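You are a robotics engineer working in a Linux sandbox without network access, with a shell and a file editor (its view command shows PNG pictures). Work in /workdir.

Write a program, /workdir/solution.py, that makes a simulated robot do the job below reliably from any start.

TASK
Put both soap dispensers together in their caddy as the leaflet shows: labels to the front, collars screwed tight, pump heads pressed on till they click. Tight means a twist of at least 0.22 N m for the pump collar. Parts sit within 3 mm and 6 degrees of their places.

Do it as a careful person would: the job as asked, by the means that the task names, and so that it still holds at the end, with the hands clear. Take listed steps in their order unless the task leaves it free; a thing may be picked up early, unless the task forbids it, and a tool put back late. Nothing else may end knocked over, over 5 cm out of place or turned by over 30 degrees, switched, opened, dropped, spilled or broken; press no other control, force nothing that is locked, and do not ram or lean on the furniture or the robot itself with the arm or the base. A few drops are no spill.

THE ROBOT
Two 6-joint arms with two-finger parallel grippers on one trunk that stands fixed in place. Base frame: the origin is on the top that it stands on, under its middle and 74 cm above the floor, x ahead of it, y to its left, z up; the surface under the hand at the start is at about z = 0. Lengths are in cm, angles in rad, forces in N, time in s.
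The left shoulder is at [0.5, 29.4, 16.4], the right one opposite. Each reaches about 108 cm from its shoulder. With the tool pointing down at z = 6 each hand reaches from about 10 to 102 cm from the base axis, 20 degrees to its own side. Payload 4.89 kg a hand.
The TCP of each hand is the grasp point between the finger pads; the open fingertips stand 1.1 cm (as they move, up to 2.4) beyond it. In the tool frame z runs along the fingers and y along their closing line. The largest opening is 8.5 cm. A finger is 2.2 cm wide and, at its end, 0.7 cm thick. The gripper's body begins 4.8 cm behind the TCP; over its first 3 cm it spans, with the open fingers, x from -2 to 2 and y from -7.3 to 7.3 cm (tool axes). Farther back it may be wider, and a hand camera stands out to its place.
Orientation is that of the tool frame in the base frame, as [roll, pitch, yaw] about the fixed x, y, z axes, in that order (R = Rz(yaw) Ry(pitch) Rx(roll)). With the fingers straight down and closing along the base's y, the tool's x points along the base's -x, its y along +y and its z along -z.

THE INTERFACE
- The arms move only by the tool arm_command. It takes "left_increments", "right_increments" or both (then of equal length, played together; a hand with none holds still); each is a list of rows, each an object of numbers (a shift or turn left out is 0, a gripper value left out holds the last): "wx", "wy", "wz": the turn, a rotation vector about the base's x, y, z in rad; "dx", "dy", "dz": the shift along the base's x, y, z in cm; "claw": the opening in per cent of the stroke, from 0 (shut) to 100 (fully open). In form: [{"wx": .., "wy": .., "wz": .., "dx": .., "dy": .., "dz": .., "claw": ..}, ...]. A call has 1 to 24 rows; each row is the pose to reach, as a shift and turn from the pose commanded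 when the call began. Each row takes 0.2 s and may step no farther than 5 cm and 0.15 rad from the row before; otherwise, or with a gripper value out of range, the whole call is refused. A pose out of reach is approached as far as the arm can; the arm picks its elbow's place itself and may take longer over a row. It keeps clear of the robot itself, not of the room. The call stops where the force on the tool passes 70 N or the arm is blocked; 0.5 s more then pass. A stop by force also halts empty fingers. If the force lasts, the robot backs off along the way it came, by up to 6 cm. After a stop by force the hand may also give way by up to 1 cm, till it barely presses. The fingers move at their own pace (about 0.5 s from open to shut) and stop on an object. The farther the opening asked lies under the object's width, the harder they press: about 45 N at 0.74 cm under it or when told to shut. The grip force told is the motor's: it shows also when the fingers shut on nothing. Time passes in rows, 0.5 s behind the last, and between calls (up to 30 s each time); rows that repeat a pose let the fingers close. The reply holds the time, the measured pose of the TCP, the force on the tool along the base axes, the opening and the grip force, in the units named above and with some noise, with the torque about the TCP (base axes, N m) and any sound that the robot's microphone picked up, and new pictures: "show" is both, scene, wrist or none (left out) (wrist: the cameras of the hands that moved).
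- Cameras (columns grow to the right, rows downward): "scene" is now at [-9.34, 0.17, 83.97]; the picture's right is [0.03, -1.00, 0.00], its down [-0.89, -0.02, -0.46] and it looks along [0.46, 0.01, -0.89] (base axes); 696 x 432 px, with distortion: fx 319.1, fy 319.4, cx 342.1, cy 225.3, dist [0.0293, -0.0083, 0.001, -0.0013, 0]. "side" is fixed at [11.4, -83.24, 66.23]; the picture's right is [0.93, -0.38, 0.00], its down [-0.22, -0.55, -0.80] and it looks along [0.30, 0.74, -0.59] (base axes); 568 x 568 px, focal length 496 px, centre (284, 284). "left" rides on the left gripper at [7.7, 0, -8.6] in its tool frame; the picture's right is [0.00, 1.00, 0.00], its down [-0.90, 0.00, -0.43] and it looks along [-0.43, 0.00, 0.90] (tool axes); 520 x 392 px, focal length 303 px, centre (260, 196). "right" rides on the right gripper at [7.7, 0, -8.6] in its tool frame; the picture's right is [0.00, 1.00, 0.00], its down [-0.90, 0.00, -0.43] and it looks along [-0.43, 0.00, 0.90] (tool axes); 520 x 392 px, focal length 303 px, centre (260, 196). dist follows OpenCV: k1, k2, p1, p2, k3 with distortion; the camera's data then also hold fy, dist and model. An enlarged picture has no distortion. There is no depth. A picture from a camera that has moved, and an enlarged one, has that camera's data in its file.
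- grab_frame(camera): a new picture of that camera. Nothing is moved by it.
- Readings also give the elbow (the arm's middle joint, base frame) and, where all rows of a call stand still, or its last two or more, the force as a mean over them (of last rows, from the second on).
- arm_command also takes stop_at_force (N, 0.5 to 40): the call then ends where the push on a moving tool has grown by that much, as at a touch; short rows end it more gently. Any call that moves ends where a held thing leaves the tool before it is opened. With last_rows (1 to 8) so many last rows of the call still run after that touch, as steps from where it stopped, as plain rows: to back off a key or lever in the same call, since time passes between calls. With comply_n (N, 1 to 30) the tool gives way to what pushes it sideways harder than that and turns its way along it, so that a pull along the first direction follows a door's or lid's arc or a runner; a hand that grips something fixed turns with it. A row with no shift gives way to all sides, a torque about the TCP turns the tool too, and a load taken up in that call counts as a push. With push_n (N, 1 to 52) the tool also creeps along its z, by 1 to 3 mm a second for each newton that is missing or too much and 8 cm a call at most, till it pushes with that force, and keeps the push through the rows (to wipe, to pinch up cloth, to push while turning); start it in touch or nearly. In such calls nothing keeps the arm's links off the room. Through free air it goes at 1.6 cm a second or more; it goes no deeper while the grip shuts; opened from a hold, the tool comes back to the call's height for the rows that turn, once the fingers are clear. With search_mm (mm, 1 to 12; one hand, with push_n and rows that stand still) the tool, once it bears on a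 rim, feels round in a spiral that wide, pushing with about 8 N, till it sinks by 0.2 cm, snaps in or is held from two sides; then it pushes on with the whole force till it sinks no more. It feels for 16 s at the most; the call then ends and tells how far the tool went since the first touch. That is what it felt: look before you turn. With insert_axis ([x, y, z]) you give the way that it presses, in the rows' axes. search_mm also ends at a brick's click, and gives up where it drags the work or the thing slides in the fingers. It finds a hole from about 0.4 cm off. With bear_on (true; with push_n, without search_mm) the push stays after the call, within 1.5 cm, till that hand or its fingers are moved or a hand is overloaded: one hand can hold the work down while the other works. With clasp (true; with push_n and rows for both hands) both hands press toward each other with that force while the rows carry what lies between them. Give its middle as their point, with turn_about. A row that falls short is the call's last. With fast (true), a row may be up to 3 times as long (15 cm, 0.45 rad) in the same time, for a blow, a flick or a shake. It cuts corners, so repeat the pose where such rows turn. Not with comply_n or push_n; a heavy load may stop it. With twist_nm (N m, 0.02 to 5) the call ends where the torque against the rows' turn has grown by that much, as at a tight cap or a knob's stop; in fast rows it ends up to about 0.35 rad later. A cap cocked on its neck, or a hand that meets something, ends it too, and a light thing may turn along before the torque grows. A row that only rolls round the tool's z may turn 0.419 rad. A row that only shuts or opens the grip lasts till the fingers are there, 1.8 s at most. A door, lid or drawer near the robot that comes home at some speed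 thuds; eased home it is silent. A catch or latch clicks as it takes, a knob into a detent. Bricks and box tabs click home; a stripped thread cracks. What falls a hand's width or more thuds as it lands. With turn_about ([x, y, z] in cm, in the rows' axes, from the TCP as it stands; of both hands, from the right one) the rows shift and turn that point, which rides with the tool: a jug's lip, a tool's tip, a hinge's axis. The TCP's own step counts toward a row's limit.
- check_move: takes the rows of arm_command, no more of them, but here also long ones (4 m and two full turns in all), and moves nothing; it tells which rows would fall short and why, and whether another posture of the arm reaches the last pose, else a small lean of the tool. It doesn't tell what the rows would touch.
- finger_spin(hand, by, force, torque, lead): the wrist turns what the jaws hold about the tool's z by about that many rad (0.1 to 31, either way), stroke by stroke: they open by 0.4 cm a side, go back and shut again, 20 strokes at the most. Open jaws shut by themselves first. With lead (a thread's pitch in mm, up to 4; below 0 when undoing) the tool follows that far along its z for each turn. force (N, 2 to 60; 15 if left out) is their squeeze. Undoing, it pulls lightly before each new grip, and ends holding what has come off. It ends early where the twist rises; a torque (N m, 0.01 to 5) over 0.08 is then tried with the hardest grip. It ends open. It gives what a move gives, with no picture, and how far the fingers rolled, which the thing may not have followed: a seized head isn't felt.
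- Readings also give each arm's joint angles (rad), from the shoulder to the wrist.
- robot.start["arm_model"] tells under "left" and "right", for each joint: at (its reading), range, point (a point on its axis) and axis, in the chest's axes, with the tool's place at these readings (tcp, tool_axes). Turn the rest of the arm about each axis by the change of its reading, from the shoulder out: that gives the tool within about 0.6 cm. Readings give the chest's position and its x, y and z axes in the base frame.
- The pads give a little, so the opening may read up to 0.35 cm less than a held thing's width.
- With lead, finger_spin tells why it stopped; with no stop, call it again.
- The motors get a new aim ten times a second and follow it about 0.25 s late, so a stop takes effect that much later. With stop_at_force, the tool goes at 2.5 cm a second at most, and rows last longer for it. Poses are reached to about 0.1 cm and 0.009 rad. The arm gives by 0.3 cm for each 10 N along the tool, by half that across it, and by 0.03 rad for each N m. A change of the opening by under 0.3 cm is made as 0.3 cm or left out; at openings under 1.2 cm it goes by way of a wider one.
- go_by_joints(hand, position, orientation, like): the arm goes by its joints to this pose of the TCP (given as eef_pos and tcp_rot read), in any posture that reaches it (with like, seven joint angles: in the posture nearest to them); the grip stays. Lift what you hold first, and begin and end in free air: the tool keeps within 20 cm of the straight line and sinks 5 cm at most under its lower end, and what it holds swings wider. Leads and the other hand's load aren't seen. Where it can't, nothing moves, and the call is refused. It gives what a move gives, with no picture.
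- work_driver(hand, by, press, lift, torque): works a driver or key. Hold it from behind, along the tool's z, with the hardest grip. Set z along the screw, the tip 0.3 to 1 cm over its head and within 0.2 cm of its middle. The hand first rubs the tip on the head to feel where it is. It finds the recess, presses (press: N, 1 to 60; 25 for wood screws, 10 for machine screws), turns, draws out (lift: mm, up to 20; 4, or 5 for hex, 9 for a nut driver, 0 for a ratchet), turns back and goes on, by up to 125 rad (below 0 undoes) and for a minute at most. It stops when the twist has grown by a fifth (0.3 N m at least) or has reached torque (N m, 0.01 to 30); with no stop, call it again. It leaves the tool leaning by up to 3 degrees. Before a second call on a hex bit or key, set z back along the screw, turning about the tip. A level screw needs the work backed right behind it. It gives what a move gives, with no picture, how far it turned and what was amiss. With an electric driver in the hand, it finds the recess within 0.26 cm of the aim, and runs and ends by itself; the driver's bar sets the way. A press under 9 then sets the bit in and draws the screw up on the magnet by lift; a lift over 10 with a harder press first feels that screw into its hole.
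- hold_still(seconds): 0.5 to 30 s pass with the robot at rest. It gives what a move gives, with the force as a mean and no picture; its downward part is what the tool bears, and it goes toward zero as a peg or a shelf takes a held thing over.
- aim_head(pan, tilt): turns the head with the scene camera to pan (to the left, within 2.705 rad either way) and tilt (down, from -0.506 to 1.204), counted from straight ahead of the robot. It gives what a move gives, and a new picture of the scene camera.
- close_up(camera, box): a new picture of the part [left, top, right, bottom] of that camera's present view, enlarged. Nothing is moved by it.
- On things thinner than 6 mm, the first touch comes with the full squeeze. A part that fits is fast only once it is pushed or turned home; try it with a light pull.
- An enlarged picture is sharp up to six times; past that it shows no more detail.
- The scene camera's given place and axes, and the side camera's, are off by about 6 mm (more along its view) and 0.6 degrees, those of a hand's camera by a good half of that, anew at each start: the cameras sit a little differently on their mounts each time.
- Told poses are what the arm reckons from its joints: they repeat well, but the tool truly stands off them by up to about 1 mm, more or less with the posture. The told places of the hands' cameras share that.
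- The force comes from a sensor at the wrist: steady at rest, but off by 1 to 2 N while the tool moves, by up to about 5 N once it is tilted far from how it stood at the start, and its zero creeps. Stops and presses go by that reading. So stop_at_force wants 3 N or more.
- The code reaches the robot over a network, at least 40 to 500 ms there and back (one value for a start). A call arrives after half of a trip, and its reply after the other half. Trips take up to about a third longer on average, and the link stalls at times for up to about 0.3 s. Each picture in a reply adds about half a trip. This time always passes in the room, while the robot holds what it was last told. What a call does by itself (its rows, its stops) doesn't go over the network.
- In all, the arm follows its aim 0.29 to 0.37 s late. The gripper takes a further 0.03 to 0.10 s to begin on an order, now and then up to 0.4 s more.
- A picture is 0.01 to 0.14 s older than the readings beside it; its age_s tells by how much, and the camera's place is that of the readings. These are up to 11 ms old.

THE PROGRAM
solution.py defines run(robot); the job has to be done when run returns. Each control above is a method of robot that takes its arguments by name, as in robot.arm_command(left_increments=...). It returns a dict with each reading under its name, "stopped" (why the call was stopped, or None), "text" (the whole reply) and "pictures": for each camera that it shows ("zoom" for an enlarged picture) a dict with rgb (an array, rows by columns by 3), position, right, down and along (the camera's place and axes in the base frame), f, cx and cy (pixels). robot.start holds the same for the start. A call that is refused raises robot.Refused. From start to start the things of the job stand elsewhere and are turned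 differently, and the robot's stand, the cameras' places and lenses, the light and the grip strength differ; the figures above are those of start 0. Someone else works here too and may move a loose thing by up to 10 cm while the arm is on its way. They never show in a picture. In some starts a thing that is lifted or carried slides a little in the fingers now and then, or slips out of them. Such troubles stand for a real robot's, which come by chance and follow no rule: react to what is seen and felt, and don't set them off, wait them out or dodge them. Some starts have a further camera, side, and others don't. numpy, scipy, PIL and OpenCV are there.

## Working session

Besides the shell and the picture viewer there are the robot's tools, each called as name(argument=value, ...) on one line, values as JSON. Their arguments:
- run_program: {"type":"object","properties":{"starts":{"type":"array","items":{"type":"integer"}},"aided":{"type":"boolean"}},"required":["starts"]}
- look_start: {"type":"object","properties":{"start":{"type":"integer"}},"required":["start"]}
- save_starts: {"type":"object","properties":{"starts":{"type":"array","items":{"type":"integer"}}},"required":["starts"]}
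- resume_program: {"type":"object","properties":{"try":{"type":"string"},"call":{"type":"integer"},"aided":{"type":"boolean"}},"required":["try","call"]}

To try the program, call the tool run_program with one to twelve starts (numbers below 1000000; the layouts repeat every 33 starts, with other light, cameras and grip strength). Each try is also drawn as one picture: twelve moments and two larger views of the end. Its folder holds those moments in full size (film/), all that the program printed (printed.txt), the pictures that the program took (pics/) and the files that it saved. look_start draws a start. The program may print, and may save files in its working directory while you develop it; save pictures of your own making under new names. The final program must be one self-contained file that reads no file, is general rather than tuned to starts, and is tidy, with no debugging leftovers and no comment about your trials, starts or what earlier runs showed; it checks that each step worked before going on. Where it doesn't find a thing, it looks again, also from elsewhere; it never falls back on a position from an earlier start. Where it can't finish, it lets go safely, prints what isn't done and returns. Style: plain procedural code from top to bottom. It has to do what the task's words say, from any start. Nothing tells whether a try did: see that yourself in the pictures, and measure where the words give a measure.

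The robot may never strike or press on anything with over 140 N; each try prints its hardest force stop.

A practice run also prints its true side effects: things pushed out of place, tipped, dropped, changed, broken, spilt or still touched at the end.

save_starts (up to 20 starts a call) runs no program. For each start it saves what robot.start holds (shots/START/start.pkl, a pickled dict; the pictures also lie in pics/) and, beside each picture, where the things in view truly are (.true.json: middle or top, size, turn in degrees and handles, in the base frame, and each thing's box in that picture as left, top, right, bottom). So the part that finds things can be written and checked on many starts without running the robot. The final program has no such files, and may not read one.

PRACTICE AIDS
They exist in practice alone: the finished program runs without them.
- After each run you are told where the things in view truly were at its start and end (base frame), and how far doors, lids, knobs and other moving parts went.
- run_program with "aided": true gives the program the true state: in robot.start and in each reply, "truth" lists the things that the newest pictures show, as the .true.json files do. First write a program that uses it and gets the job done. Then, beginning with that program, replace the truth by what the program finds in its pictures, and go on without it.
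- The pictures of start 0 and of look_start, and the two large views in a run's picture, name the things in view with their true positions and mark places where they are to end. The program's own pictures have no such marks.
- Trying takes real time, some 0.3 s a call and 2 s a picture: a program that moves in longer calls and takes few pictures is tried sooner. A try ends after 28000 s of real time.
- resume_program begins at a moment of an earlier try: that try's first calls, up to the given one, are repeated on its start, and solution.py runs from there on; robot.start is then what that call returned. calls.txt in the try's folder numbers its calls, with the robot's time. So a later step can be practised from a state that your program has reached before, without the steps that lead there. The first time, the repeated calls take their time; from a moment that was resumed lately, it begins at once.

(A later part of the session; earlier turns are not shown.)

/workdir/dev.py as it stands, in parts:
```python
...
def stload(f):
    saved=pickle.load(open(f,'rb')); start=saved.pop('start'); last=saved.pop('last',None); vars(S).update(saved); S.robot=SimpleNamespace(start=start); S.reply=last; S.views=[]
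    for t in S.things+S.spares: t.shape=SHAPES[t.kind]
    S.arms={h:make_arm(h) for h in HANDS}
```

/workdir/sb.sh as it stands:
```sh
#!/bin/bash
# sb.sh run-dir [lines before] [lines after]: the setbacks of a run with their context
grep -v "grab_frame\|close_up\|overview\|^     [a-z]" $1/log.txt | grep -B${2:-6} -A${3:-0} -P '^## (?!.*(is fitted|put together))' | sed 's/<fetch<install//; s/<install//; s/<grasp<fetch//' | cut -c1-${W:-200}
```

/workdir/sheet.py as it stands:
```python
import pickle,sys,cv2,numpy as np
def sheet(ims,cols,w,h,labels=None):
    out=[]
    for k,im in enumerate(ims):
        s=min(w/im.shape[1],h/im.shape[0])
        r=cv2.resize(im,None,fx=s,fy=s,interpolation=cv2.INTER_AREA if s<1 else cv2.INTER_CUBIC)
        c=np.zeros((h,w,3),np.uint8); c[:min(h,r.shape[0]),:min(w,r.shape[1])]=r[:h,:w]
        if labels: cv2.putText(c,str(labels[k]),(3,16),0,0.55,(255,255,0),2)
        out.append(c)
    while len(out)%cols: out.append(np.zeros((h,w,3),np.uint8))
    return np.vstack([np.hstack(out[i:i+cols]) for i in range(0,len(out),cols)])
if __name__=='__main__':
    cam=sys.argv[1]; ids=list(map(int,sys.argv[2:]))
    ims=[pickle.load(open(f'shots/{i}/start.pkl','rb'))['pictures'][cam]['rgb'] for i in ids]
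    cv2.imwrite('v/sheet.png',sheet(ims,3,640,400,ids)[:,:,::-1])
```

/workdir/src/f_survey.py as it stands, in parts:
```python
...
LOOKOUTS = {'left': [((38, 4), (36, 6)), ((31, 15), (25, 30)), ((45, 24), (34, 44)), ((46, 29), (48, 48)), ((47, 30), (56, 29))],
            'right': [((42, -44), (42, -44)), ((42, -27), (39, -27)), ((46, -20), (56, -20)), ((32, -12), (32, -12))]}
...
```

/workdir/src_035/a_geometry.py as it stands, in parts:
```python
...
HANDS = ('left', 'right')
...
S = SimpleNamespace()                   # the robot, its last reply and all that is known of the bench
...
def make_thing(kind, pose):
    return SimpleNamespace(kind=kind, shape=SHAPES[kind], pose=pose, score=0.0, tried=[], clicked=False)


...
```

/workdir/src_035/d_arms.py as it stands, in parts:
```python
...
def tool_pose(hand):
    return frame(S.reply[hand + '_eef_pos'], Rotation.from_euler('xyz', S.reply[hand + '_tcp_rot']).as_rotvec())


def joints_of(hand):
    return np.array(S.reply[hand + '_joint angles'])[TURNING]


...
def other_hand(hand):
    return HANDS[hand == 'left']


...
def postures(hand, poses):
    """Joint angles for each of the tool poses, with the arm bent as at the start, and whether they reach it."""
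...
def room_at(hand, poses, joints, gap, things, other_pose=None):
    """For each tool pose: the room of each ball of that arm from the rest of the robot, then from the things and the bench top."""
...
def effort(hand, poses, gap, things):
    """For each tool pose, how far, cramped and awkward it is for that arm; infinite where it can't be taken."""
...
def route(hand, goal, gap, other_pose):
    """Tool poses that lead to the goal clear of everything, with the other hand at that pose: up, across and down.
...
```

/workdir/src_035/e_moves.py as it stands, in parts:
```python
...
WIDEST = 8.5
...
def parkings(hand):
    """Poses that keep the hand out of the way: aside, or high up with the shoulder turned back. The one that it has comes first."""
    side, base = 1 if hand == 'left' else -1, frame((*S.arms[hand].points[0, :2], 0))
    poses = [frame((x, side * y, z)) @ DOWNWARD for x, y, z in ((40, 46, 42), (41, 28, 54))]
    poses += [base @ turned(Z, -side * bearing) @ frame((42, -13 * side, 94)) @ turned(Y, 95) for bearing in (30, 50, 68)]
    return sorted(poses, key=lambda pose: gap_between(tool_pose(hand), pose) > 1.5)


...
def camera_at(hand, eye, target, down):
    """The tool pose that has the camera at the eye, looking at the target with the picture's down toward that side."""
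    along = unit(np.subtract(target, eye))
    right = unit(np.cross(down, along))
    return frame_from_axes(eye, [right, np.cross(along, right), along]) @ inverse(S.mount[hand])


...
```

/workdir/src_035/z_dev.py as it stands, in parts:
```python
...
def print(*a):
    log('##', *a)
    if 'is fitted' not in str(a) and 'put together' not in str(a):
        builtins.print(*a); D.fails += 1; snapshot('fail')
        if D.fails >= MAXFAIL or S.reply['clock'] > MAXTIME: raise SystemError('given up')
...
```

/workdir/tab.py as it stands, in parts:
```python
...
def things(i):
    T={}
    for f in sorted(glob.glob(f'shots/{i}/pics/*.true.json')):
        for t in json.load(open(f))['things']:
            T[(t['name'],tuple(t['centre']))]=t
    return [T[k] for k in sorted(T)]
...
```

run_program(starts=[405,414,422,402,407,428,411,413,412,421,424,408], aided=true)

```text
start 405: the program ran to its end; ended at 1064 s after 521 calls; force stops 0; side effects: none; picture: runs/036_start405/film.png
truly, at the start (base frame, cm): soap caddy middle [33.4, 0.4, 1.8], turned -83.0 degrees; hand soap bottle middle [22.7, 41.9, 2.7], turned 16.0 degrees; neck seal middle [20.7, 20.2, 0.4], turned -2.0 degrees; pump insert middle [43.5, -20.5, 8.1], turned -90.0 degrees; stem sleeve middle [22.2, -15.8, 0.6], turned -17.0 degrees; dish soap bottle middle [34.8, 20.1, 6.7], turned 9.0 degrees; neck seal middle [54.0, 26.4, 0.4], turned 83.0 degrees; pump insert middle [43.5, -29.5, 8.1], turned -90.0 degrees; stem sleeve middle [21.9, -5.1, 0.6], turned 57.0 degrees; pump collar middle [29.5, -15.8, 2.0], turned -14.0 degrees; pump head middle [34.6, -20.5, 2.1], turned -90.0 degrees; pump collar middle [28.0, -33.0, 2.0], turned -90.0 degrees; pump head middle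 [34.6, -29.5, 2.1], turned -90.0 degrees; leaflet middle [59.4, 0.5, 13.3], turned -87.0 degrees; pump board middle [36.0, -25.0, 5.7], turned -90.0 degrees; napkin middle [37.2, -53.3, 2.7], its own corners [[41.1, -53.1, 0.6], [45.0, -59.4, 2.5], [28.7, -66.2, 0.7], [29.4, -41.4, 4.4]], 36% lying open
truly, at the end (base frame, cm): soap caddy middle [33.4, 0.4, 1.8], turned -84.0 degrees; hand soap bottle middle [33.0, 5.1, 6.5], turned -83.0 degrees; neck seal middle [32.9, 5.1, 11.9], turned -15.0 degrees; pump insert middle [32.9, 5.0, 9.0], turned -57.0 degrees; stem sleeve middle [32.9, 5.1, 13.4], turned -23.0 degrees; dish soap bottle middle [34.0, -4.1, 6.5], turned -85.0 degrees; pump insert middle [34.0, -4.2, 9.0], turned -53.0 degrees; stem sleeve middle [34.0, -4.1, 13.4], turned 47.0 degrees; pump collar middle [33.0, 5.1, 11.8], turned -11.0 degrees; pump head middle [31.6, 4.9, 15.6], turned -85.0 degrees; pump collar middle [34.0, -4.1, 11.8], turned -86.0 degrees; pump head middle [32.6, -4.3, 15.7], turned -85.0 degrees; napkin middle [37.2, -53.3, 2.7], its own corners [[41.1, -53.1, 0.6], [45.0, -59.4, 2.5], [28.7, -66.2, 0.7], [29.4, -41.4, 4.4]], 36% lying open; linen basket middle [37.0, -55.5, 3.3], turned -90.0 degrees
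864 s: the fingers missed the sleeve
873 s: the sleeve is not where it was seen

start 414: the program ran to its end; ended at 726 s after 388 calls; force stops 0; side effects: none; picture: runs/036_start414/film.png
truly, at the start (base frame, cm): soap caddy middle [33.7, -0.4, 1.8], turned -74.0 degrees; hand soap bottle middle [37.2, 16.1, 6.7], turned -163.0 degrees; neck seal middle [19.1, 14.0, 0.4], turned 163.0 degrees; pump insert middle [43.5, -20.5, 8.1], turned -90.0 degrees; stem sleeve middle [35.0, -35.0, 1.6], turned -154.0 degrees; dish soap bottle middle [25.9, 20.2, 6.7], turned -23.0 degrees; neck seal middle [60.4, 26.1, 0.4], turned 98.0 degrees; pump insert middle [43.5, -29.5, 8.1], turned -90.0 degrees; stem sleeve middle [21.4, 6.9, 0.6], turned 100.0 degrees; pump collar middle [28.0, -17.0, 2.0], turned -90.0 degrees; pump head middle [34.6, -20.5, 2.1], turned -90.0 degrees; pump collar middle [28.0, -33.0, 2.0], turned -90.0 degrees; pump head middle [34.6, -29.5, 2.1], turned -90.0 degrees; leaflet middle [58.9, -0.4, 13.3], turned -87.0 degrees; bottle board middle [35.0, 24.0, 0.7], turned -90.0 degrees; pump board middle [36.0, -25.0, 5.7], turned -90.0 degrees
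truly, at the end (base frame, cm): soap caddy middle [33.6, -0.4, 1.8], turned -76.0 degrees; hand soap bottle middle [32.4, 4.1, 6.5], turned -77.0 degrees; neck seal middle [32.3, 4.1, 11.9], turned 162.0 degrees; pump insert middle [34.8, -4.9, 9.0], turned -79.0 degrees; stem sleeve middle [34.7, -4.9, 13.4], turned -92.0 degrees; dish soap bottle middle [34.8, -4.8, 6.5], turned -75.0 degrees; neck seal middle [34.8, -4.9, 11.9], turned 46.0 degrees; pump insert middle [32.4, 4.1, 9.0], turned -43.0 degrees; stem sleeve middle [32.3, 4.1, 13.4], turned 102.0 degrees; pump collar middle [32.4, 4.1, 11.8], turned -103.0 degrees; pump head middle [33.4, -5.2, 15.6], turned -75.0 degrees; pump collar middle [34.8, -4.8, 11.8], turned -73.0 degrees; pump head middle [31.1, 3.8, 15.7], turned -77.0 degrees; napkin middle [37.2, -53.3, 2.7], its own corners [[41.1, -53.1, 0.6], [45.0, -59.4, 2.5], [28.7, -66.2, 0.7], [29.4, -41.4, 4.4]], 36% lying open; linen basket middle [37.0, -55.5, 3.3], turned -90.0 degrees

start 422: the program ran to its end; ended at 781 s after 418 calls; force stops 0; side effects: none; picture: runs/036_start422/film.png
truly, at the start (base frame, cm): soap caddy middle [31.8, 9.2, 1.8], turned -79.0 degrees; hand soap bottle middle [22.0, 28.4, 6.2], turned -25.0 degrees; neck seal middle [36.3, 56.0, 0.4], turned 81.0 degrees; pump insert middle [43.5, -10.5, 8.1], turned -90.0 degrees; stem sleeve middle [19.8, 3.4, 0.6], turned -172.0 degrees; dish soap bottle middle [45.2, 52.3, 2.7], turned 169.0 degrees; neck seal middle [15.9, 14.3, 0.4], turned 118.0 degrees; pump insert middle [43.5, -19.5, 8.1], turned -90.0 degrees; stem sleeve middle [43.8, -1.1, 0.6], turned 102.0 degrees; pump collar middle [28.0, -7.0, 2.0], turned -90.0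 degrees; pump head middle [34.2, -10.1, 2.1], turned -18.0 degrees; pump collar middle [28.0, -23.0, 2.0], turned -90.0 degrees; pump head middle [34.6, -19.5, 2.1], turned -90.0 degrees; leaflet middle [57.0, 10.0, 13.3], turned -90.0 degrees; bottle board middle [35.2, 32.7, 0.7], turned -89.0 degrees; napkin middle [37.2, -43.3, 2.7], its own corners [[41.1, -43.1, 0.6], [45.0, -49.4, 2.5], [28.7, -56.2, 0.7], [29.4, -31.4, 4.4]], 36% lying open
truly, at the end (base frame, cm): soap caddy middle [31.8, 9.2, 1.8], turned -79.0 degrees; hand soap bottle middle [30.9, 13.8, 6.5], turned -81.0 degrees; neck seal middle [31.0, 13.8, 11.9], turned 5.0 degrees; pump insert middle [32.7, 4.7, 9.0], turned -88.0 degrees; stem sleeve middle [31.0, 13.8, 13.4], turned 178.0 degrees; dish soap bottle middle [32.7, 4.7, 6.5], turned -81.0 degrees; neck seal middle [32.6, 4.7, 11.9], turned 130.0 degrees; pump insert middle [31.0, 13.7, 9.0], turned -73.0 degrees; stem sleeve middle [32.6, 4.8, 13.4], turned 104.0 degrees; pump collar middle [32.7, 4.7, 11.8], turned 104.0 degrees; pump head middle [31.3, 4.5, 15.6], turned -80.0 degrees; pump collar middle [30.9, 13.8, 11.8], turned -65.0 degrees; pump head middle [29.6, 13.5, 15.7], turned -80.0 degrees; napkin middle [37.2, -43.3, 2.7], its own corners [[41.1, -43.1, 0.6], [45.0, -49.4, 2.5], [28.7, -56.2, 0.7], [29.4, -31.4, 4.4]], 36% lying open; linen basket middle [37.0, -45.5, 3.3], turned -90.0 degrees; bottle board middle [35.2, 32.7, 0.7], turned -89.0 degrees

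start 402: the program ran to its end; ended at 812 s after 424 calls; force stops 0; side effects: none; picture: runs/036_start402/film.png
truly, at the start (base frame, cm): soap caddy middle [35.1, 19.9, 1.8], turned -89.0 degrees; hand soap bottle middle [24.6, 15.8, 5.7], turned 69.0 degrees; neck seal middle [45.8, 52.2, 0.9], turned -143.0 degrees; pump insert middle [41.3, 0.9, 8.1], turned -89.0 degrees; stem sleeve middle [25.8, -8.4, 1.6], turned -72.0 degrees; dish soap bottle middle [36.9, 52.6, 6.7], turned 31.0 degrees; neck seal middle [18.4, 24.0, 0.4], turned -68.0 degrees; pump insert middle [41.5, -8.1, 8.1], turned -89.0 degrees; stem sleeve middle [37.7, 3.9, 1.6], turned -67.0 degrees; pump collar middle [25.7, 4.1, 2.0], turned -89.0 degrees; pump head middle [32.4, 0.7, 2.1], turned -89.0 degrees; pump collar middle [25.2, -12.9, 2.0], turned 171.0 degrees; pump head middle [32.6, -8.3, 2.1], turned -89.0 degrees; leaflet middle [57.3, 20.7, 13.3], turned -89.0 degrees; bottle board middle [35.0, 44.0, 0.7], turned -90.0 degrees; pump board middle [33.9, -3.8, 5.7], turned -89.0 degrees
truly, at the end (base frame, cm): soap caddy middle [34.6, 19.8, 1.8], turned -97.0 degrees; hand soap bottle middle [35.1, 24.4, 6.5], turned -98.0 degrees; neck seal middle [34.0, 15.2, 11.9], turned 148.0 degrees; pump insert middle [35.1, 24.4, 9.0], turned -87.0 degrees; stem sleeve middle [35.0, 24.4, 13.4], turned -48.0 degrees; dish soap bottle middle [34.1, 15.3, 6.5], turned -99.0 degrees; pump insert middle [34.1, 15.3, 9.0], turned -84.0 degrees; stem sleeve middle [34.0, 15.3, 13.4], turned 31.0 degrees; pump collar middle [35.1, 24.4, 11.8], turned -83.0 degrees; pump head middle [33.7, 24.5, 15.6], turned -98.0 degrees; pump collar middle [34.1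, 15.2, 11.8], turned -3.0 degrees; pump head middle [32.7, 15.4, 15.6], turned -97.0 degrees; napkin middle [37.2, -33.3, 2.7], its own corners [[41.1, -33.1, 0.6], [45.0, -39.4, 2.5], [28.7, -46.2, 0.7], [29.4, -21.4, 4.4]], 36% lying open; linen basket middle [37.0, -35.5, 3.3], turned -90.0 degrees; bottle board middle [35.0, 44.0, 0.7], turned -90.0 degrees

start 407: the program ran to its end; ended at 0 s after 0 calls; force stops 0; side effects: none; picture: runs/036_start407/film.png
truly, at the start (base frame, cm): soap caddy middle [32.4, 18.2, 1.8], turned -88.0 degrees; hand soap bottle middle [32.4, 32.2, 6.4], turned 44.0 degrees; neck seal middle [21.4, 32.8, 0.4], turned -36.0 degrees; pump insert middle [42.4, -0.4, 8.1], turned -89.0 degrees; stem sleeve middle [24.4, 19.1, 0.6], turned -3.0 degrees; dish soap bottle middle [20.4, 45.0, 5.7], turned -12.0 degrees; neck seal middle [38.0, 62.3, 0.4], turned 167.0 degrees; pump insert middle [42.6, -9.4, 8.1], turned -89.0 degrees; stem sleeve middle [19.1, 17.0, 0.6], turned -111.0 degrees; pump collar middle [25.5, 0.9, 2.0], turned -3.0 degrees; pump head middle [34.9, -0.7, 2.1], turned -22.0 degrees; pump collar middle [27.2, -13.2, 2.0], turned -89.0 degrees; pump head middle [33.8, -9.5, 2.1], turned -89.0 degrees; pump board middle [35.0, -5.0, 5.7], turned -89.0 degrees; bottle board middle [35.0, 44.0, 0.7], turned -90.0 degrees; leaflet middle [60.7, 20.1, 13.3], turned -100.0 degrees
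truly, at the end (base frame, cm): soap caddy middle [32.4, 18.2, 1.8], turned -88.0 degrees; hand soap bottle middle [32.4, 32.2, 6.4], turned 44.0 degrees; neck seal middle [21.4, 32.8, 0.4], turned -36.0 degrees; pump insert middle [42.4, -0.4, 8.1], turned -89.0 degrees; stem sleeve middle [24.4, 19.1, 0.6], turned -3.0 degrees; dish soap bottle middle [20.4, 45.0, 5.7], turned -12.0 degrees; neck seal middle [38.0, 62.3, 0.4], turned 167.0 degrees; pump insert middle [42.6, -9.4, 8.1], turned -89.0 degrees; stem sleeve middle [19.1, 17.0, 0.6], turned -111.0 degrees; pump collar middle [25.5, 0.9, 2.0], turned -3.0 degrees; pump head middle [34.9, -0.7, 2.1], turned -22.0 degrees; pump collar middle [27.2, -13.2, 2.0], turned -89.0 degrees; pump head middle [33.8, -9.5, 2.1], turned -89.0 degrees; pump board middle [35.0, -5.0, 5.7], turned -89.0 degrees; bottle board middle [35.0, 44.0, 0.7], turned -90.0 degrees; leaflet middle [60.7, 20.1, 13.3], turned -100.0 degrees
n find_fixture
    found.append(((total / weight).max(), frame(shifts[(total / weight).argmax()]) @ pose))
                  ^^^^^^^^^^^^^^^^^^^^
AttributeError: 'float' object has no attribute 'max'

start 428: the program ran to its end; ended at 874 s after 423 calls; force stops 0; side effects: none; picture: runs/036_start428/film.png
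truly, at the start (base frame, cm): soap caddy middle [34.4, 15.8, 1.8], turned -90.0 degrees; hand soap bottle middle [23.1, 25.1, 5.7], turned 81.0 degrees; neck seal middle [31.8, 45.5, 1.4], turned 8.0 degrees; pump insert middle [43.5, -5.5, 8.1], turned -90.0 degrees; stem sleeve middle [32.2, -0.6, 1.6], turned 133.0 degrees; dish soap bottle middle [19.1, 57.1, 2.7], turned -65.0 degrees; neck seal middle [43.1, 51.3, 1.0], turned 100.0 degrees; pump insert middle [43.5, -14.5, 8.1], turned -90.0 degrees; stem sleeve middle [25.4, 13.6, 0.6], turned -139.0 degrees; pump collar middle [28.0, -2.0, 2.0], turned -90.0 degrees; pump head middle [34.6, -5.5, 2.1], turned -90.0 degrees; pump collar middle [26.5, -19.7, 2.0], turned 1.0 degrees; pump head middle [34.6, -14.5, 2.1], turned -90.0 degrees; leaflet middle [60.8, 14.0, 13.3], turned -101.0 degrees; pump board middle [36.0, -10.0, 5.7], turned -90.0 degrees; bottle board middle [33.9, 41.1, 0.7], turned -82.0 degrees
truly, at the end (base frame, cm): soap caddy middle [34.4, 15.7, 1.8], turned -91.0 degrees; hand soap bottle middle [34.5, 20.4, 6.5], turned -93.0 degrees; neck seal middle [34.5, 20.4, 11.9], turned -40.0 degrees; pump insert middle [34.4, 11.2, 9.0], turned -82.0 degrees; stem sleeve middle [34.3, 11.2, 13.4], turned 132.0 degrees; dish soap bottle middle [34.4, 11.1, 6.5], turned -94.0 degrees; neck seal middle [34.4, 11.1, 11.9], turned 51.0 degrees; pump insert middle [34.5, 20.3, 9.0], turned -57.0 degrees; stem sleeve middle [34.4, 20.4, 13.4], turned -153.0 degrees; pump collar middle [34.5, 20.4, 11.8], turned -105.0 degrees; pump head middle [33.1, 20.4, 15.7], turned -92.0 degrees; pump collar middle [34.4, 11.1, 11.8], turned 12.0 degrees; pump head middle [33.0, 11.2, 15.7], turned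 -92.0 degrees; napkin middle [37.2, -38.3, 2.7], its own corners [[41.1, -38.1, 0.6], [45.0, -44.4, 2.5], [28.7, -51.2, 0.7], [29.4, -26.4, 4.4]], 36% lying open; linen basket middle [37.0, -40.5, 3.3], turned -90.0 degrees; bottle board middle [33.9, 41.1, 0.7], turned -82.0 degrees

start 411: the program ran to its end; ended at 876 s after 477 calls; force stops 0; side effects: none; picture: runs/036_start411/film.png
truly, at the start (base frame, cm): soap caddy middle [36.9, 4.2, 1.8], turned -106.0 degrees; hand soap bottle middle [22.3, 24.6, 5.7], turned 97.0 degrees; neck seal middle [26.2, 9.9, 0.4], turned 68.0 degrees; pump insert middle [43.1, -15.3, 8.1], turned -89.0 degrees; stem sleeve middle [26.0, 5.8, 0.6], turned -7.0 degrees; dish soap bottle middle [38.6, 29.2, 6.7], turned 30.0 degrees; neck seal middle [49.5, 30.3, 0.4], turned 81.0 degrees; pump insert middle [43.2, -24.3, 8.1], turned -89.0 degrees; stem sleeve middle [39.5, -9.7, 1.6], turned -136.0 degrees; pump collar middle [27.6, -12.0, 2.0], turned -89.0 degrees; pump head middle [34.2, -15.4, 2.1], turned -89.0 degrees; pump collar middle [27.8, -28.0, 2.0], turned -89.0 degrees; pump head middle [34.4, -24.4, 2.1], turned -89.0 degrees; pump board middle [35.7, -19.9, 5.7], turned -89.0 degrees; leaflet middle [58.5, 5.5, 13.3], turned -93.0 degrees; bottle board middle [35.5, 27.4, 0.7], turned -88.0 degrees
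truly, at the end (base frame, cm): soap caddy middle [36.9, 4.2, 1.8], turned -106.0 degrees; hand soap bottle middle [38.2, 8.5, 6.5], turned -105.0 degrees; neck seal middle [35.7, -0.2, 11.9], turned 72.0 degrees; pump insert middle [35.6, -0.2, 9.0], turned -68.0 degrees; stem sleeve middle [38.2, 8.5, 13.4], turned -10.0 degrees; dish soap bottle middle [35.7, -0.3, 6.5], turned -107.0 degrees; neck seal middle [38.2, 8.5, 11.9], turned 61.0 degrees; pump insert middle [38.2, 8.5, 9.0], turned -57.0 degrees; stem sleeve middle [35.6, -0.2, 13.4], turned -136.0 degrees; pump collar middle [38.2, 8.5, 11.8], turned -100.0 degrees; pump head middle [36.9, 8.9, 15.7], turned -107.0 degrees; pump collar middle [35.7, -0.3, 11.8], turned -75.0 degrees; pump head middle [34.4, 0.2, 15.6], turned -107.0 degrees; napkin middle [37.2, -48.3, 2.7], its own corners [[41.1, -48.1, 0.6], [45.0, -54.4, 2.5], [28.7, -61.2, 0.7], [29.4, -36.4, 4.4]], 36% lying open; linen basket middle [37.0, -50.5, 3.3], turned -90.0 degrees
709 s: the sleeve is not where it was seen

start 413: the program ran to its end; ended at 919 s after 380 calls; force stops 0; side effects: none; picture: runs/036_start413/film.png
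truly, at the start (base frame, cm): soap caddy middle [34.1, 7.7, 1.8], turned -78.0 degrees; hand soap bottle middle [18.6, 27.1, 5.7], turned -96.0 degrees; neck seal middle [25.3, 26.3, 1.4], turned -168.0 degrees; pump insert middle [43.5, -10.5, 8.1], turned -90.0 degrees; stem sleeve middle [58.2, -18.5, 0.6], turned 92.0 degrees; dish soap bottle middle [44.5, 38.8, 6.7], turned -5.0 degrees; neck seal middle [21.9, 13.6, 0.4], turned 114.0 degrees; pump insert middle [43.5, -19.5, 8.1], turned -90.0 degrees; stem sleeve middle [42.7, -5.5, 1.6], turned 55.0 degrees; pump collar middle [26.2, -8.7, 2.0], turned 167.0 degrees; pump head middle [34.6, -10.5, 2.1], turned -90.0 degrees; pump collar middle [26.5, -22.0, 2.0], turned 35.0 degrees; pump head middle [34.6, -19.5, 2.1], turned -90.0 degrees; leaflet middle [60.3, 7.7, 13.3], turned -85.0 degrees; pump board middle [36.0, -15.0, 5.7], turned -90.0 degrees; napkin middle [37.2, -43.3, 2.7], its own corners [[41.1, -43.1, 0.6], [45.0, -49.4, 2.5], [28.7, -56.2, 0.7], [29.4, -31.4, 4.4]], 36% lying open
truly, at the end (base frame, cm): soap caddy middle [34.1, 7.6, 1.8], turned -79.0 degrees; hand soap bottle middle [33.2, 12.2, 6.5], turned -82.0 degrees; pump insert middle [34.9, 3.1, 9.0], turned -92.0 degrees; stem sleeve middle [33.2, 12.1, 13.4], turned 135.0 degrees; dish soap bottle middle [34.9, 3.1, 6.5], turned -81.0 degrees; neck seal middle [33.2, 12.2, 11.9], turned 123.0 degrees; pump insert middle [33.2, 12.1, 9.0], turned -80.0 degrees; stem sleeve middle [34.9, 3.1, 13.4], turned 58.0 degrees; pump collar middle [34.9, 3.1, 11.8], turned 145.0 degrees; pump head middle [31.8, 11.9, 15.7], turned -80.0 degrees; pump collar middle [33.2, 12.2, 11.8], turned 39.0 degrees; pump head middle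 [33.6, 2.9, 15.7], turned -81.0 degrees; napkin middle [37.2, -43.3, 2.7], its own corners [[41.1, -43.1, 0.6], [45.0, -49.4, 2.5], [28.7, -56.2, 0.7], [29.4, -31.4, 4.4]], 36% lying open; linen basket middle [37.0, -45.5, 3.3], turned -90.0 degrees; bottle board middle [35.0, 34.0, 0.7], turned -90.0 degrees

start 412: the program ran to its end; ended at 881 s after 419 calls; force stops 0; side effects: none; picture: runs/036_start412/film.png
truly, at the start (base frame, cm): soap caddy middle [35.7, 9.1, 1.8], turned -96.0 degrees; hand soap bottle middle [28.0, 52.7, 2.7], turned -178.0 degrees; neck seal middle [11.3, 23.2, 0.4], turned -174.0 degrees; pump insert middle [43.5, -10.5, 8.1], turned -90.0 degrees; stem sleeve middle [26.5, 20.5, 0.6], turned 33.0 degrees; dish soap bottle middle [48.8, 39.7, 5.7], turned 110.0 degrees; neck seal middle [40.8, 24.5, 1.4], turned 11.0 degrees; pump insert middle [43.5, -19.5, 8.1], turned -90.0 degrees; stem sleeve middle [55.2, -22.6, 0.6], turned 11.0 degrees; pump collar middle [26.7, -8.2, 2.0], turned -126.0 degrees; pump head middle [36.2, -10.5, 2.1], turned 93.0 degrees; pump collar middle [28.0, -23.0, 2.0], turned -90.0 degrees; pump head middle [34.7, -19.5, 2.1], turned -90.0 degrees; leaflet middle [60.9, 8.6, 13.3], turned -83.0 degrees; pump board middle [36.0, -15.0, 5.7], turned -90.0 degrees; bottle board middle [33.6, 34.7, 0.7], turned -92.0 degrees
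truly, at the end (base frame, cm): soap caddy middle [35.7, 9.1, 1.8], turned -97.0 degrees; hand soap bottle middle [36.3, 13.6, 6.5], turned -98.0 degrees; neck seal middle [36.3, 13.6, 11.9], turned 166.0 degrees; pump insert middle [35.1, 4.5, 9.0], turned -86.0 degrees; stem sleeve middle [36.3, 13.6, 13.4], turned 25.0 degrees; dish soap bottle middle [35.2, 4.5, 6.5], turned -99.0 degrees; neck seal middle [35.1, 4.5, 11.9], turned -2.0 degrees; pump insert middle [36.3, 13.6, 9.0], turned -53.0 degrees; stem sleeve middle [35.1, 4.4, 13.4], turned 40.0 degrees; pump collar middle [36.3, 13.6, 11.8], turned -130.0 degrees; pump head middle [33.8, 4.7, 15.7], turned -99.0 degrees; pump collar middle [35.2, 4.5, 11.8], turned -79.0 degrees; pump head middle [35.0, 13.8, 15.7], turned -98.0 degrees; napkin middle [37.2, -43.3, 2.7], its own corners [[41.1, -43.1, 0.6], [45.0, -49.4, 2.5], [28.7, -56.2, 0.7], [29.4, -31.4, 4.4]], 36% lying open; linen basket middle [37.0, -45.5, 3.3], turned -90.0 degrees; bottle board middle [33.6, 34.7, 0.7], turned -92.0 degrees

start 421: the program ran to its end; ended at 934 s after 462 calls; force stops 0; side effects: none; picture: runs/036_start421/film.png
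truly, at the start (base frame, cm): soap caddy middle [36.6, 2.0, 1.8], turned -93.0 degrees; hand soap bottle middle [36.3, 36.4, 6.7], turned 123.0 degrees; neck seal middle [31.4, 20.8, 1.4], turned -83.0 degrees; pump insert middle [43.5, -15.5, 8.1], turned -90.0 degrees; stem sleeve middle [39.0, -30.6, 1.6], turned 15.0 degrees; dish soap bottle middle [18.8, 28.6, 5.7], turned 92.0 degrees; neck seal middle [27.0, 12.0, 0.4], turned -148.0 degrees; pump insert middle [43.5, -24.5, 8.1], turned -90.0 degrees; stem sleeve middle [53.1, -25.3, 0.6], turned 10.0 degrees; pump collar middle [26.2, -12.2, 2.0], turned -67.0 degrees; pump head middle [34.6, -15.5, 2.1], turned -90.0 degrees; pump collar middle [28.0, -28.0, 2.0], turned -90.0 degrees; pump head middle [34.6, -24.5, 2.1], turned -90.0 degrees; leaflet middle [57.0, 5.0, 13.3], turned -90.0 degrees; napkin middle [37.2, -48.3, 2.7], its own corners [[41.1, -48.1, 0.6], [45.0, -54.4, 2.5], [28.7, -61.2, 0.7], [29.4, -36.4, 4.4]], 36% lying open; linen basket middle [37.0, -50.5, 3.3], turned -90.0 degrees
truly, at the end (base frame, cm): soap caddy middle [36.6, 2.1, 1.8], turned -95.0 degrees; hand soap bottle middle [37.0, 6.6, 6.5], turned -96.0 degrees; neck seal middle [37.0, 6.6, 11.9], turned -103.0 degrees; pump insert middle [36.9, 6.6, 9.0], turned -70.0 degrees; stem sleeve middle [36.3, -2.6, 13.4], turned 55.0 degrees; dish soap bottle middle [36.3, -2.5, 6.5], turned -97.0 degrees; pump insert middle [36.3, -2.5, 9.0], turned -63.0 degrees; stem sleeve middle [36.9, 6.6, 13.4], turned 69.0 degrees; pump collar middle [37.0, 6.6, 11.8], turned -78.0 degrees; pump head middle [35.0, -2.4, 15.7], turned -96.0 degrees; pump collar middle [36.3, -2.5, 11.8], turned -76.0 degrees; pump head middle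 [35.6, 6.8, 15.7], turned -96.0 degrees; napkin middle [37.2, -48.3, 2.7], its own corners [[41.1, -48.1, 0.6], [45.0, -54.4, 2.5], [28.7, -61.2, 0.7], [29.4, -36.4, 4.4]], 36% lying open; linen basket middle [37.0, -50.5, 3.3], turned -90.0 degrees
701 s: the fingers missed the sleeve
746 s: the sleeve is not where it was seen

start 424: the program ran to its end; ended at 940 s after 494 calls; force stops 0; side effects: none; picture: runs/036_start424/film.png
truly, at the start (base frame, cm): soap caddy middle [28.3, -4.4, 1.8], turned -107.0 degrees; hand soap bottle middle [15.3, 1.2, 5.7], turned -160.0 degrees; neck seal middle [13.2, 8.3, 0.4], turned 162.0 degrees; pump insert middle [37.3, -25.3, 8.1], turned -94.0 degrees; stem sleeve middle [39.6, -14.3, 0.6], turned -103.0 degrees; dish soap bottle middle [49.9, 25.5, 2.7], turned -101.0 degrees; neck seal middle [23.2, 29.5, 1.0], turned -180.0 degrees; pump insert middle [36.8, -34.2, 8.1], turned -94.0 degrees; stem sleeve middle [11.1, -16.7, 0.6], turned 154.0 degrees; pump collar middle [22.1, -20.8, 2.0], turned -94.0 degrees; pump head middle [28.5, -24.7, 2.1], turned -94.0 degrees; pump collar middle [19.0, -37.5, 2.0], turned 16.0 degrees; pump head middle [27.9, -33.7, 2.1], turned -94.0 degrees; leaflet middle [52.0, -5.0, 13.3], turned -90.0 degrees; napkin middle [32.3, -58.3, 2.7], its own corners [[36.1, -58.1, 0.6], [40.0, -64.4, 2.5], [23.7, -71.2, 0.7], [24.4, -46.4, 4.4]], 36% lying open; linen basket middle [32.0, -60.5, 3.3], turned -90.0 degrees
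truly, at the end (base frame, cm): soap caddy middle [28.3, -4.4, 1.8], turned -108.0 degrees; hand soap bottle middle [29.7, 0.0, 6.5], turned -110.0 degrees; neck seal middle [29.7, 0.0, 11.9], turned 172.0 degrees; pump insert middle [29.7, 0.0, 9.0], turned -62.0 degrees; stem sleeve middle [26.8, -8.8, 13.4], turned -106.0 degrees; dish soap bottle middle [26.9, -8.7, 6.5], turned -110.0 degrees; neck seal middle [26.9, -8.8, 11.9], turned 124.0 degrees; pump insert middle [26.9, -8.7, 9.0], turned -47.0 degrees; stem sleeve middle [29.6, 0.0, 13.4], turned 178.0 degrees; pump collar middle [29.7, 0.0, 11.8], turned -91.0 degrees; pump head middle [28.4, 0.4, 15.7], turned -109.0 degrees; pump collar middle [26.9, -8.7, 11.8], turned 10.0 degrees; pump head middle [25.6, -8.3, 15.7], turned -110.0 degrees; napkin middle [32.3, -58.3, 2.7], its own corners [[36.1, -58.1, 0.6], [40.0, -64.4, 2.5], [23.7, -71.2, 0.7], [24.4, -46.4, 4.4]], 36% lying open; linen basket middle [32.0, -60.5, 3.3], turned -90.0 degrees; pump board middle [29.6, -29.3, 5.7], turned -94.0 degrees
371 s: the right arm was held up on its way

start 408: the program ran to its end; ended at 780 s after 393 calls; force stops 0; side effects: none; picture: runs/036_start408/film.png
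truly, at the start (base frame, cm): soap caddy middle [33.9, 7.2, 1.8], turned -92.0 degrees; hand soap bottle middle [41.1, 39.2, 6.7], turned 3.0 degrees; neck seal middle [10.8, 25.2, 0.4], turned 116.0 degrees; pump insert middle [43.5, -10.5, 8.1], turned -90.0 degrees; stem sleeve middle [15.9, -6.5, 0.6], turned 48.0 degrees; dish soap bottle middle [19.3, 21.8, 5.7], turned -94.0 degrees; neck seal middle [39.8, 26.4, 1.4], turned -141.0 degrees; pump insert middle [43.5, -19.5, 8.1], turned -90.0 degrees; stem sleeve middle [26.0, 6.8, 0.6], turned 18.0 degrees; pump collar middle [28.0, -7.0, 2.0], turned -90.0 degrees; pump head middle [34.6, -10.5, 2.1], turned -90.0 degrees; pump collar middle [28.0, -23.0, 2.0], turned -90.0 degrees; pump head middle [34.6, -19.5, 2.1], turned -90.0 degrees; pump board middle [36.0, -15.0, 5.7], turned -90.0 degrees; leaflet middle [59.8, 10.1, 13.3], turned -90.0 degrees; napkin middle [37.2, -43.3, 2.7], its own corners [[41.1, -43.1, 0.6], [45.0, -49.4, 2.5], [28.7, -56.2, 0.7], [29.4, -31.4, 4.4]], 36% lying open
truly, at the end (base frame, cm): soap caddy middle [33.9, 7.2, 1.8], turned -93.0 degrees; hand soap bottle middle [34.2, 11.7, 6.5], turned -95.0 degrees; neck seal middle [34.2, 11.7, 11.9], turned 84.0 degrees; pump insert middle [34.2, 11.7, 9.0], turned -70.0 degrees; stem sleeve middle [34.3, 11.7, 13.4], turned 75.0 degrees; dish soap bottle middle [33.7, 2.5, 6.5], turned -95.0 degrees; neck seal middle [33.7, 2.5, 11.9], turned -172.0 degrees; pump insert middle [33.7, 2.5, 9.0], turned -62.0 degrees; stem sleeve middle [33.7, 2.5, 13.4], turned 20.0 degrees; pump collar middle [33.7, 2.5, 11.8], turned -110.0 degrees; pump head middle [32.9, 11.8, 15.6], turned -95.0 degrees; pump collar middle [34.2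, 11.7, 11.8], turned -65.0 degrees; pump head middle [32.4, 2.6, 15.7], turned -95.0 degrees; napkin middle [37.2, -43.3, 2.7], its own corners [[41.1, -43.1, 0.6], [45.0, -49.4, 2.5], [28.7, -56.2, 0.7], [29.4, -31.4, 4.4]], 36% lying open; linen basket middle [37.0, -45.5, 3.3], turned -90.0 degrees; bottle board middle [35.0, 34.0, 0.7], turned -90.0 degrees
```

```bash
cd /workdir; cat runs/036_start407/log.txt | head -30; ls runs/036_start407/st; cat > t_407.py <<'E'
import sys; sys.path.insert(0,'/workdir')
from dev import *
stload(sorted(glob.glob('runs/036_start407/st/*.pkl'))[0])
for h in HANDS: print(h,tool_pose(h)[:3,3],joints_of(h),S.arms[h].points[0])
S.things.append(make_thing('unknown',np.eye(4)))
for hand in HANDS:
    pose=tool_pose(hand); r=room_at(hand,pose[None],postures(hand,pose[None])[0],WIDEST,S.things,tool_pose(other_hand(hand)))[0]; n=len(r)//2
    print(hand,'now',r[:n].min(),r[n:].min(),r[n:].argmin(),postures(hand,pose[None]))
    for eye,target in LOOKOUTS[hand]:
        p=camera_at(hand,(*eye,46),(*target,0),X)
        print(hand,eye,effort(hand,p,WIDEST,S.things),[bool(route(hand,p,WIDEST,q)) for q in parkings(other_hand(hand))])
    print('park',hand,[bool(route(hand,p,WIDEST,tool_pose(other_hand(hand)))) for p in parkings(hand)],[effort(hand,p,WIDEST,S.things)[0] for p in parkings(hand)])
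E
OPENBLAS_NUM_THREADS=1 python t_407.py
```

```text
===== survey [('bottle', 'amber bottle')] call 0 cpu 0 real 0
Traceback (most recent call last):
  File "solution.py", line 1920, in run
    try: (globals()[SCENE] if SCENE else _run)(Proxy(robot))
         ~~~~~~~~~~~~~~~~~~~~~~~~~~~~~~~~~~~~~^^^^^^^^^^^^^^
  File "solution.py", line 1771, in run
    if persist(survey):
       ~~~~~~~^^^^^^^^
  File "solution.py", line 1911, in persist
    return _persist(action, *a)
  File "solution.py", line 1751, in persist
    action(*arguments)
    ~~~~~~^^^^^^^^^^^^
  File "solution.py", line 1853, in _new
    out = old(*a, **k)
  File "solution.py", line 1218, in survey
    if not of_kind('pump board') and place_fixture('pump board', views):
                                     ~~~~~~~~~~~~~^^^^^^^^^^^^^^^^^^^^^
  File "solution.py", line 1163, in place_fixture
    found.append(find_fixture(kind, views, [thing for thing in others if not is_fitted(thing)]))
                 ~~~~~~~~~~~~^^^^^^^^^^^^^^^^^^^^^^^^^^^^^^^^^^^^^^^^^^^^^^^^^^^^^^^^^^^^^^^^^^
  File "solution.py", line 587, in find_fixture
    found.append(((total / weight).max(), frame(shifts[(total / weight).argmax()]) @ pose))
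                  ^^^^^^^^^^^^^^^^^^^^
AttributeError: 'float' object has no attribute 'max'

cpu 5
0000.pkl
left [47.32 47.83 34.77] [-0.468 -0.229  1.77   1.541  1.571 -0.468] [ 6.02 42.   16.42]
right [38.76  2.82 32.99] [0.695 0.11  1.497 1.609 1.571 0.698] [  6.02 -42.    16.42]
left now 3.0 -4.879999999999998 2 (array([[-0.467, -0.23 ,  1.771,  1.541,  1.571, -0.468]]), array([ True]))
left (38, 4) [1.035] [True, True, True, True, True]
left (31, 15) [0.885] [True, True, True, True, True]
left (45, 24) [0.88] [True, True, True, True, True]
left (46, 29) [0.812] [True, True, True, True, True]
left (47, 30) [2.195] [True, True, True, True, True]
park left [False, False, False, False, False] [np.float64(inf), np.float64(1.0843566225300354), np.float64(0.9525068184144011), np.float64(1.7619616858787515), np.float64(inf)]
right now 3.0 3.0 0 (array([[0.696, 0.11 , 1.498, 1.609, 1.57 , 0.697]]), array([ True]))
right (42, -44) [0.913] [True, True, True, True, True]
right (42, -27) [0.638] [True, True, True, True, True]
right (46, -20) [0.503] [True, True, True, True, True]
right (32, -12) [0.409] [True, True, True, True, True]
park right [True, True, True, True, False] [np.float64(1.1131592605686527), np.float64(0.7395058595057277), np.float64(0.5223381434467949), np.float64(1.0985169597185829), np.float64(inf)]
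```

```bash
cd /workdir && for s in 405 411 421 424; do echo "--- $s"; W=200 ./sb.sh runs/036_start$s 7 0; done
```

```text
--- 405
387 856s R travel<hover_over n8  p[ 22.2  -15.77   8.73] tilt0 yaw16 gap2.96 g0 F[0.5 0.4 1.5]  
    plan 2 right cost-1.1 gap2.9 directTrue nearFalse p[ 22.21 -15.81   2.7 ] z[-0. -0. -1.] y[-0.27  0.96  0.  ]
    recognise sleeve 0.44 at[ 22.21 -15.8   -0.  ] tilt0.0 yaw-0 err[ 0.01 -0.   -0.  ] truetilt0 dyaw107
390 859s R travel<hover_over n2  p[ 22.19 -15.78   8.7 ] tilt0 yaw15 gap2.96 g0 F[ 0.4 -0.1  1. ]  
    plan 2 right cost-1.3 gap2.9 directTrue nearTrue p[ 22.21 -15.8    2.7 ] z[-0. -0. -1.] y[-0.26  0.97 -0.  ]
391 863s R feel<grasp n14 {'stop_at_force': 8} p[ 22.23 -15.88   2.67] tilt0 yaw15 gap2.96 g0 F[0.2 0.1 0.9]  
392 864s R set_gap<take_hold n1  p[ 22.23 -15.88   2.67] tilt0 yaw15 gap0.95 g0 F[0.2 0.1 0.8]  
## 864 s: the fingers missed the sleeve
393 866s R back_off n3  p[ 22.23 -15.84   8.69] tilt0 yaw15 gap0.95 g0 F[1.1 0.2 0.3]  
395 868s R travel<reach_one<inspect<grasp n4  p[ 20.66 -15.69  11.69] tilt1 yaw0 gap8.51 g0 F[0.6 0.2 0.6]  
398 873s R travel<reach_one<inspect<grasp n18  p[ 26.45 -12.54  10.6 ] tilt24 yaw-87 gap8.51 g0 F[ 1.9 -0.2  1.6]  
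    recognise sleeve 0.00 at[ 22.31 -15.87  -0.  ] tilt0.0 yaw0 err[ 1.31 -5.57 -0.  ] truetilt0 dyaw106
## 873 s: the sleeve is not where it was seen
--- 411
346 701s R glide<rise n3  p[37.8   8.7  20.98] tilt1 yaw59 gap2.68 g0 F[-0.5  0.3 -0.6]  
    home True [-0.09 -0.04  0.  ] sleeve 0.43 at[38.04  8.49 12.81] tilt0.0 yaw164 err[-0.06 -0.11  0.01] truetilt0 dyaw-96
## 701 s: the sleeve is fitted (amber bottle)
===== install [('sleeve', 'green bottle')] call 347 cpu 94 real 1569
349 704s R travel<reach_one<inspect<grasp n12  p[ 46.24 -11.45  11.77] tilt14 yaw-1 gap8.52 g0 F[0.1 0.5 0.8]  
352 709s R travel<reach_one<inspect<grasp n16  p[ 50.46 -20.86   9.15] tilt46 yaw17 gap8.52 g0 F[-0.6 -1.7 -0.4]  
    recognise sleeve 0.12 at[ 46.51 -14.31   0.7 ] tilt74.3 yaw2 err[ 7.49 -4.59 -0.73] truetilt0 dyaw-132
## 709 s: the sleeve is not where it was seen
--- 421
302 694s R travel<hover_over n13  p[ 53.16 -25.21   8.69] tilt0 yaw45 gap2.92 g0 F[-0.4  0.2  0.7]  
    plan 2 right cost-0.7 gap2.9 directTrue nearFalse p[ 53.15 -25.21   2.7 ] z[ 0. -0. -1.] y[-0.7   0.71 -0.  ]
    recognise sleeve 0.51 at[ 53.09 -25.22   0.  ] tilt0.0 yaw1 err[-0.01  0.08  0.  ] truetilt0 dyaw81
305 696s R travel<hover_over n2  p[ 53.14 -25.19   8.66] tilt0 yaw46 gap2.92 g0 F[0.  0.9 0.3]  
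    plan 2 right cost-1.4 gap2.9 directTrue nearTrue p[ 53.09 -25.22   2.7 ] z[-0.  0. -1.] y[-0.72  0.69  0.  ]
306 700s R feel<grasp n14 {'stop_at_force': 8} p[ 53.07 -25.25   2.65] tilt0 yaw47 gap2.92 g0 F[0.2 0.3 0.2]  
307 701s R set_gap<take_hold n1  p[ 53.07 -25.25   2.66] tilt0 yaw47 gap0.88 g0 F[0.  0.2 0.1]  
## 701 s: the fingers missed the sleeve
--
329 736s R glide<rise n3  p[36.39 -2.56 21.32] tilt0 yaw55 gap2.64 g0 F[0.2 0.5 0.2]  
    home True [ 0.01 -0.03  0.  ] sleeve 0.50 at[36.31 -2.55 12.8 ] tilt0.0 yaw176 err[0.01 0.05 0.  ] truetilt0 dyaw-149
## 736 s: the sleeve is fitted (green bottle)
===== install [('sleeve', 'amber bottle')] call 330 cpu 94 real 1442
332 740s R travel<reach_one<inspect<grasp n11  p[ 52.28 -22.74  11.52] tilt14 yaw-1 gap8.52 g0 F[0.8 0.6 0. ]  
335 746s R travel<reach_one<inspect<grasp n19  p[ 55.62 -26.06  11.51] tilt14 yaw91 gap8.52 g0 F[0.5 0.8 0.2]  
    recognise sleeve 0.02 at[ 53.02 -25.22   0.  ] tilt0.0 yaw2 err[-1.78  8.18  0.  ] truetilt0 dyaw67
## 746 s: the sleeve is not where it was seen
--- 424
    plan 2 right cost10.3 gap4.2 directFalse nearTrue p[23.5  30.77  3.22] z[-0.13 -0.44 -0.89] y[-0.97 -0.15  0.21]
214 361s R feel<grasp n14 {'stop_at_force': 8} p[23.51 30.76  3.28] tilt27 yaw104 gap4.20 g0 F[ 0.9  0.1 -1.2]  
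215 363s R set_gap<take_hold n1  p[23.53 30.79  3.44] tilt27 yaw104 gap2.49 g17 F[0.9 2.5 1.1]  
216 364s R glide<rise<lift<fetch n1  p[23.55 30.76  4.28] tilt27 yaw104 gap2.44 g19 F[ 0.9  0.3 -1.8]  
217 365s R glide<lift n2  p[24.01 32.53  7.81] tilt27 yaw104 gap2.44 g18 F[ 0.7  0.4 -1.5]  
    grip [0.42 0.03 3.08] axis [-0.52  0.   -0.86] seal 0.39 at[23.68 30.81  5.24] tilt56.1 yaw102 err[ 0.08 -0.06  0.16] truetilt56 dyaw12
220 371s R travel<reach_one<set_down<fetch n15  p[18.03  1.76  6.2 ] tilt31 yaw90 gap2.29 g0 F[ 1.2 -0.3  1.5] STOP stopped in row 15 (right hand): the held thing left the tool heard: thud
## 371 s: the right arm was held up on its way
```

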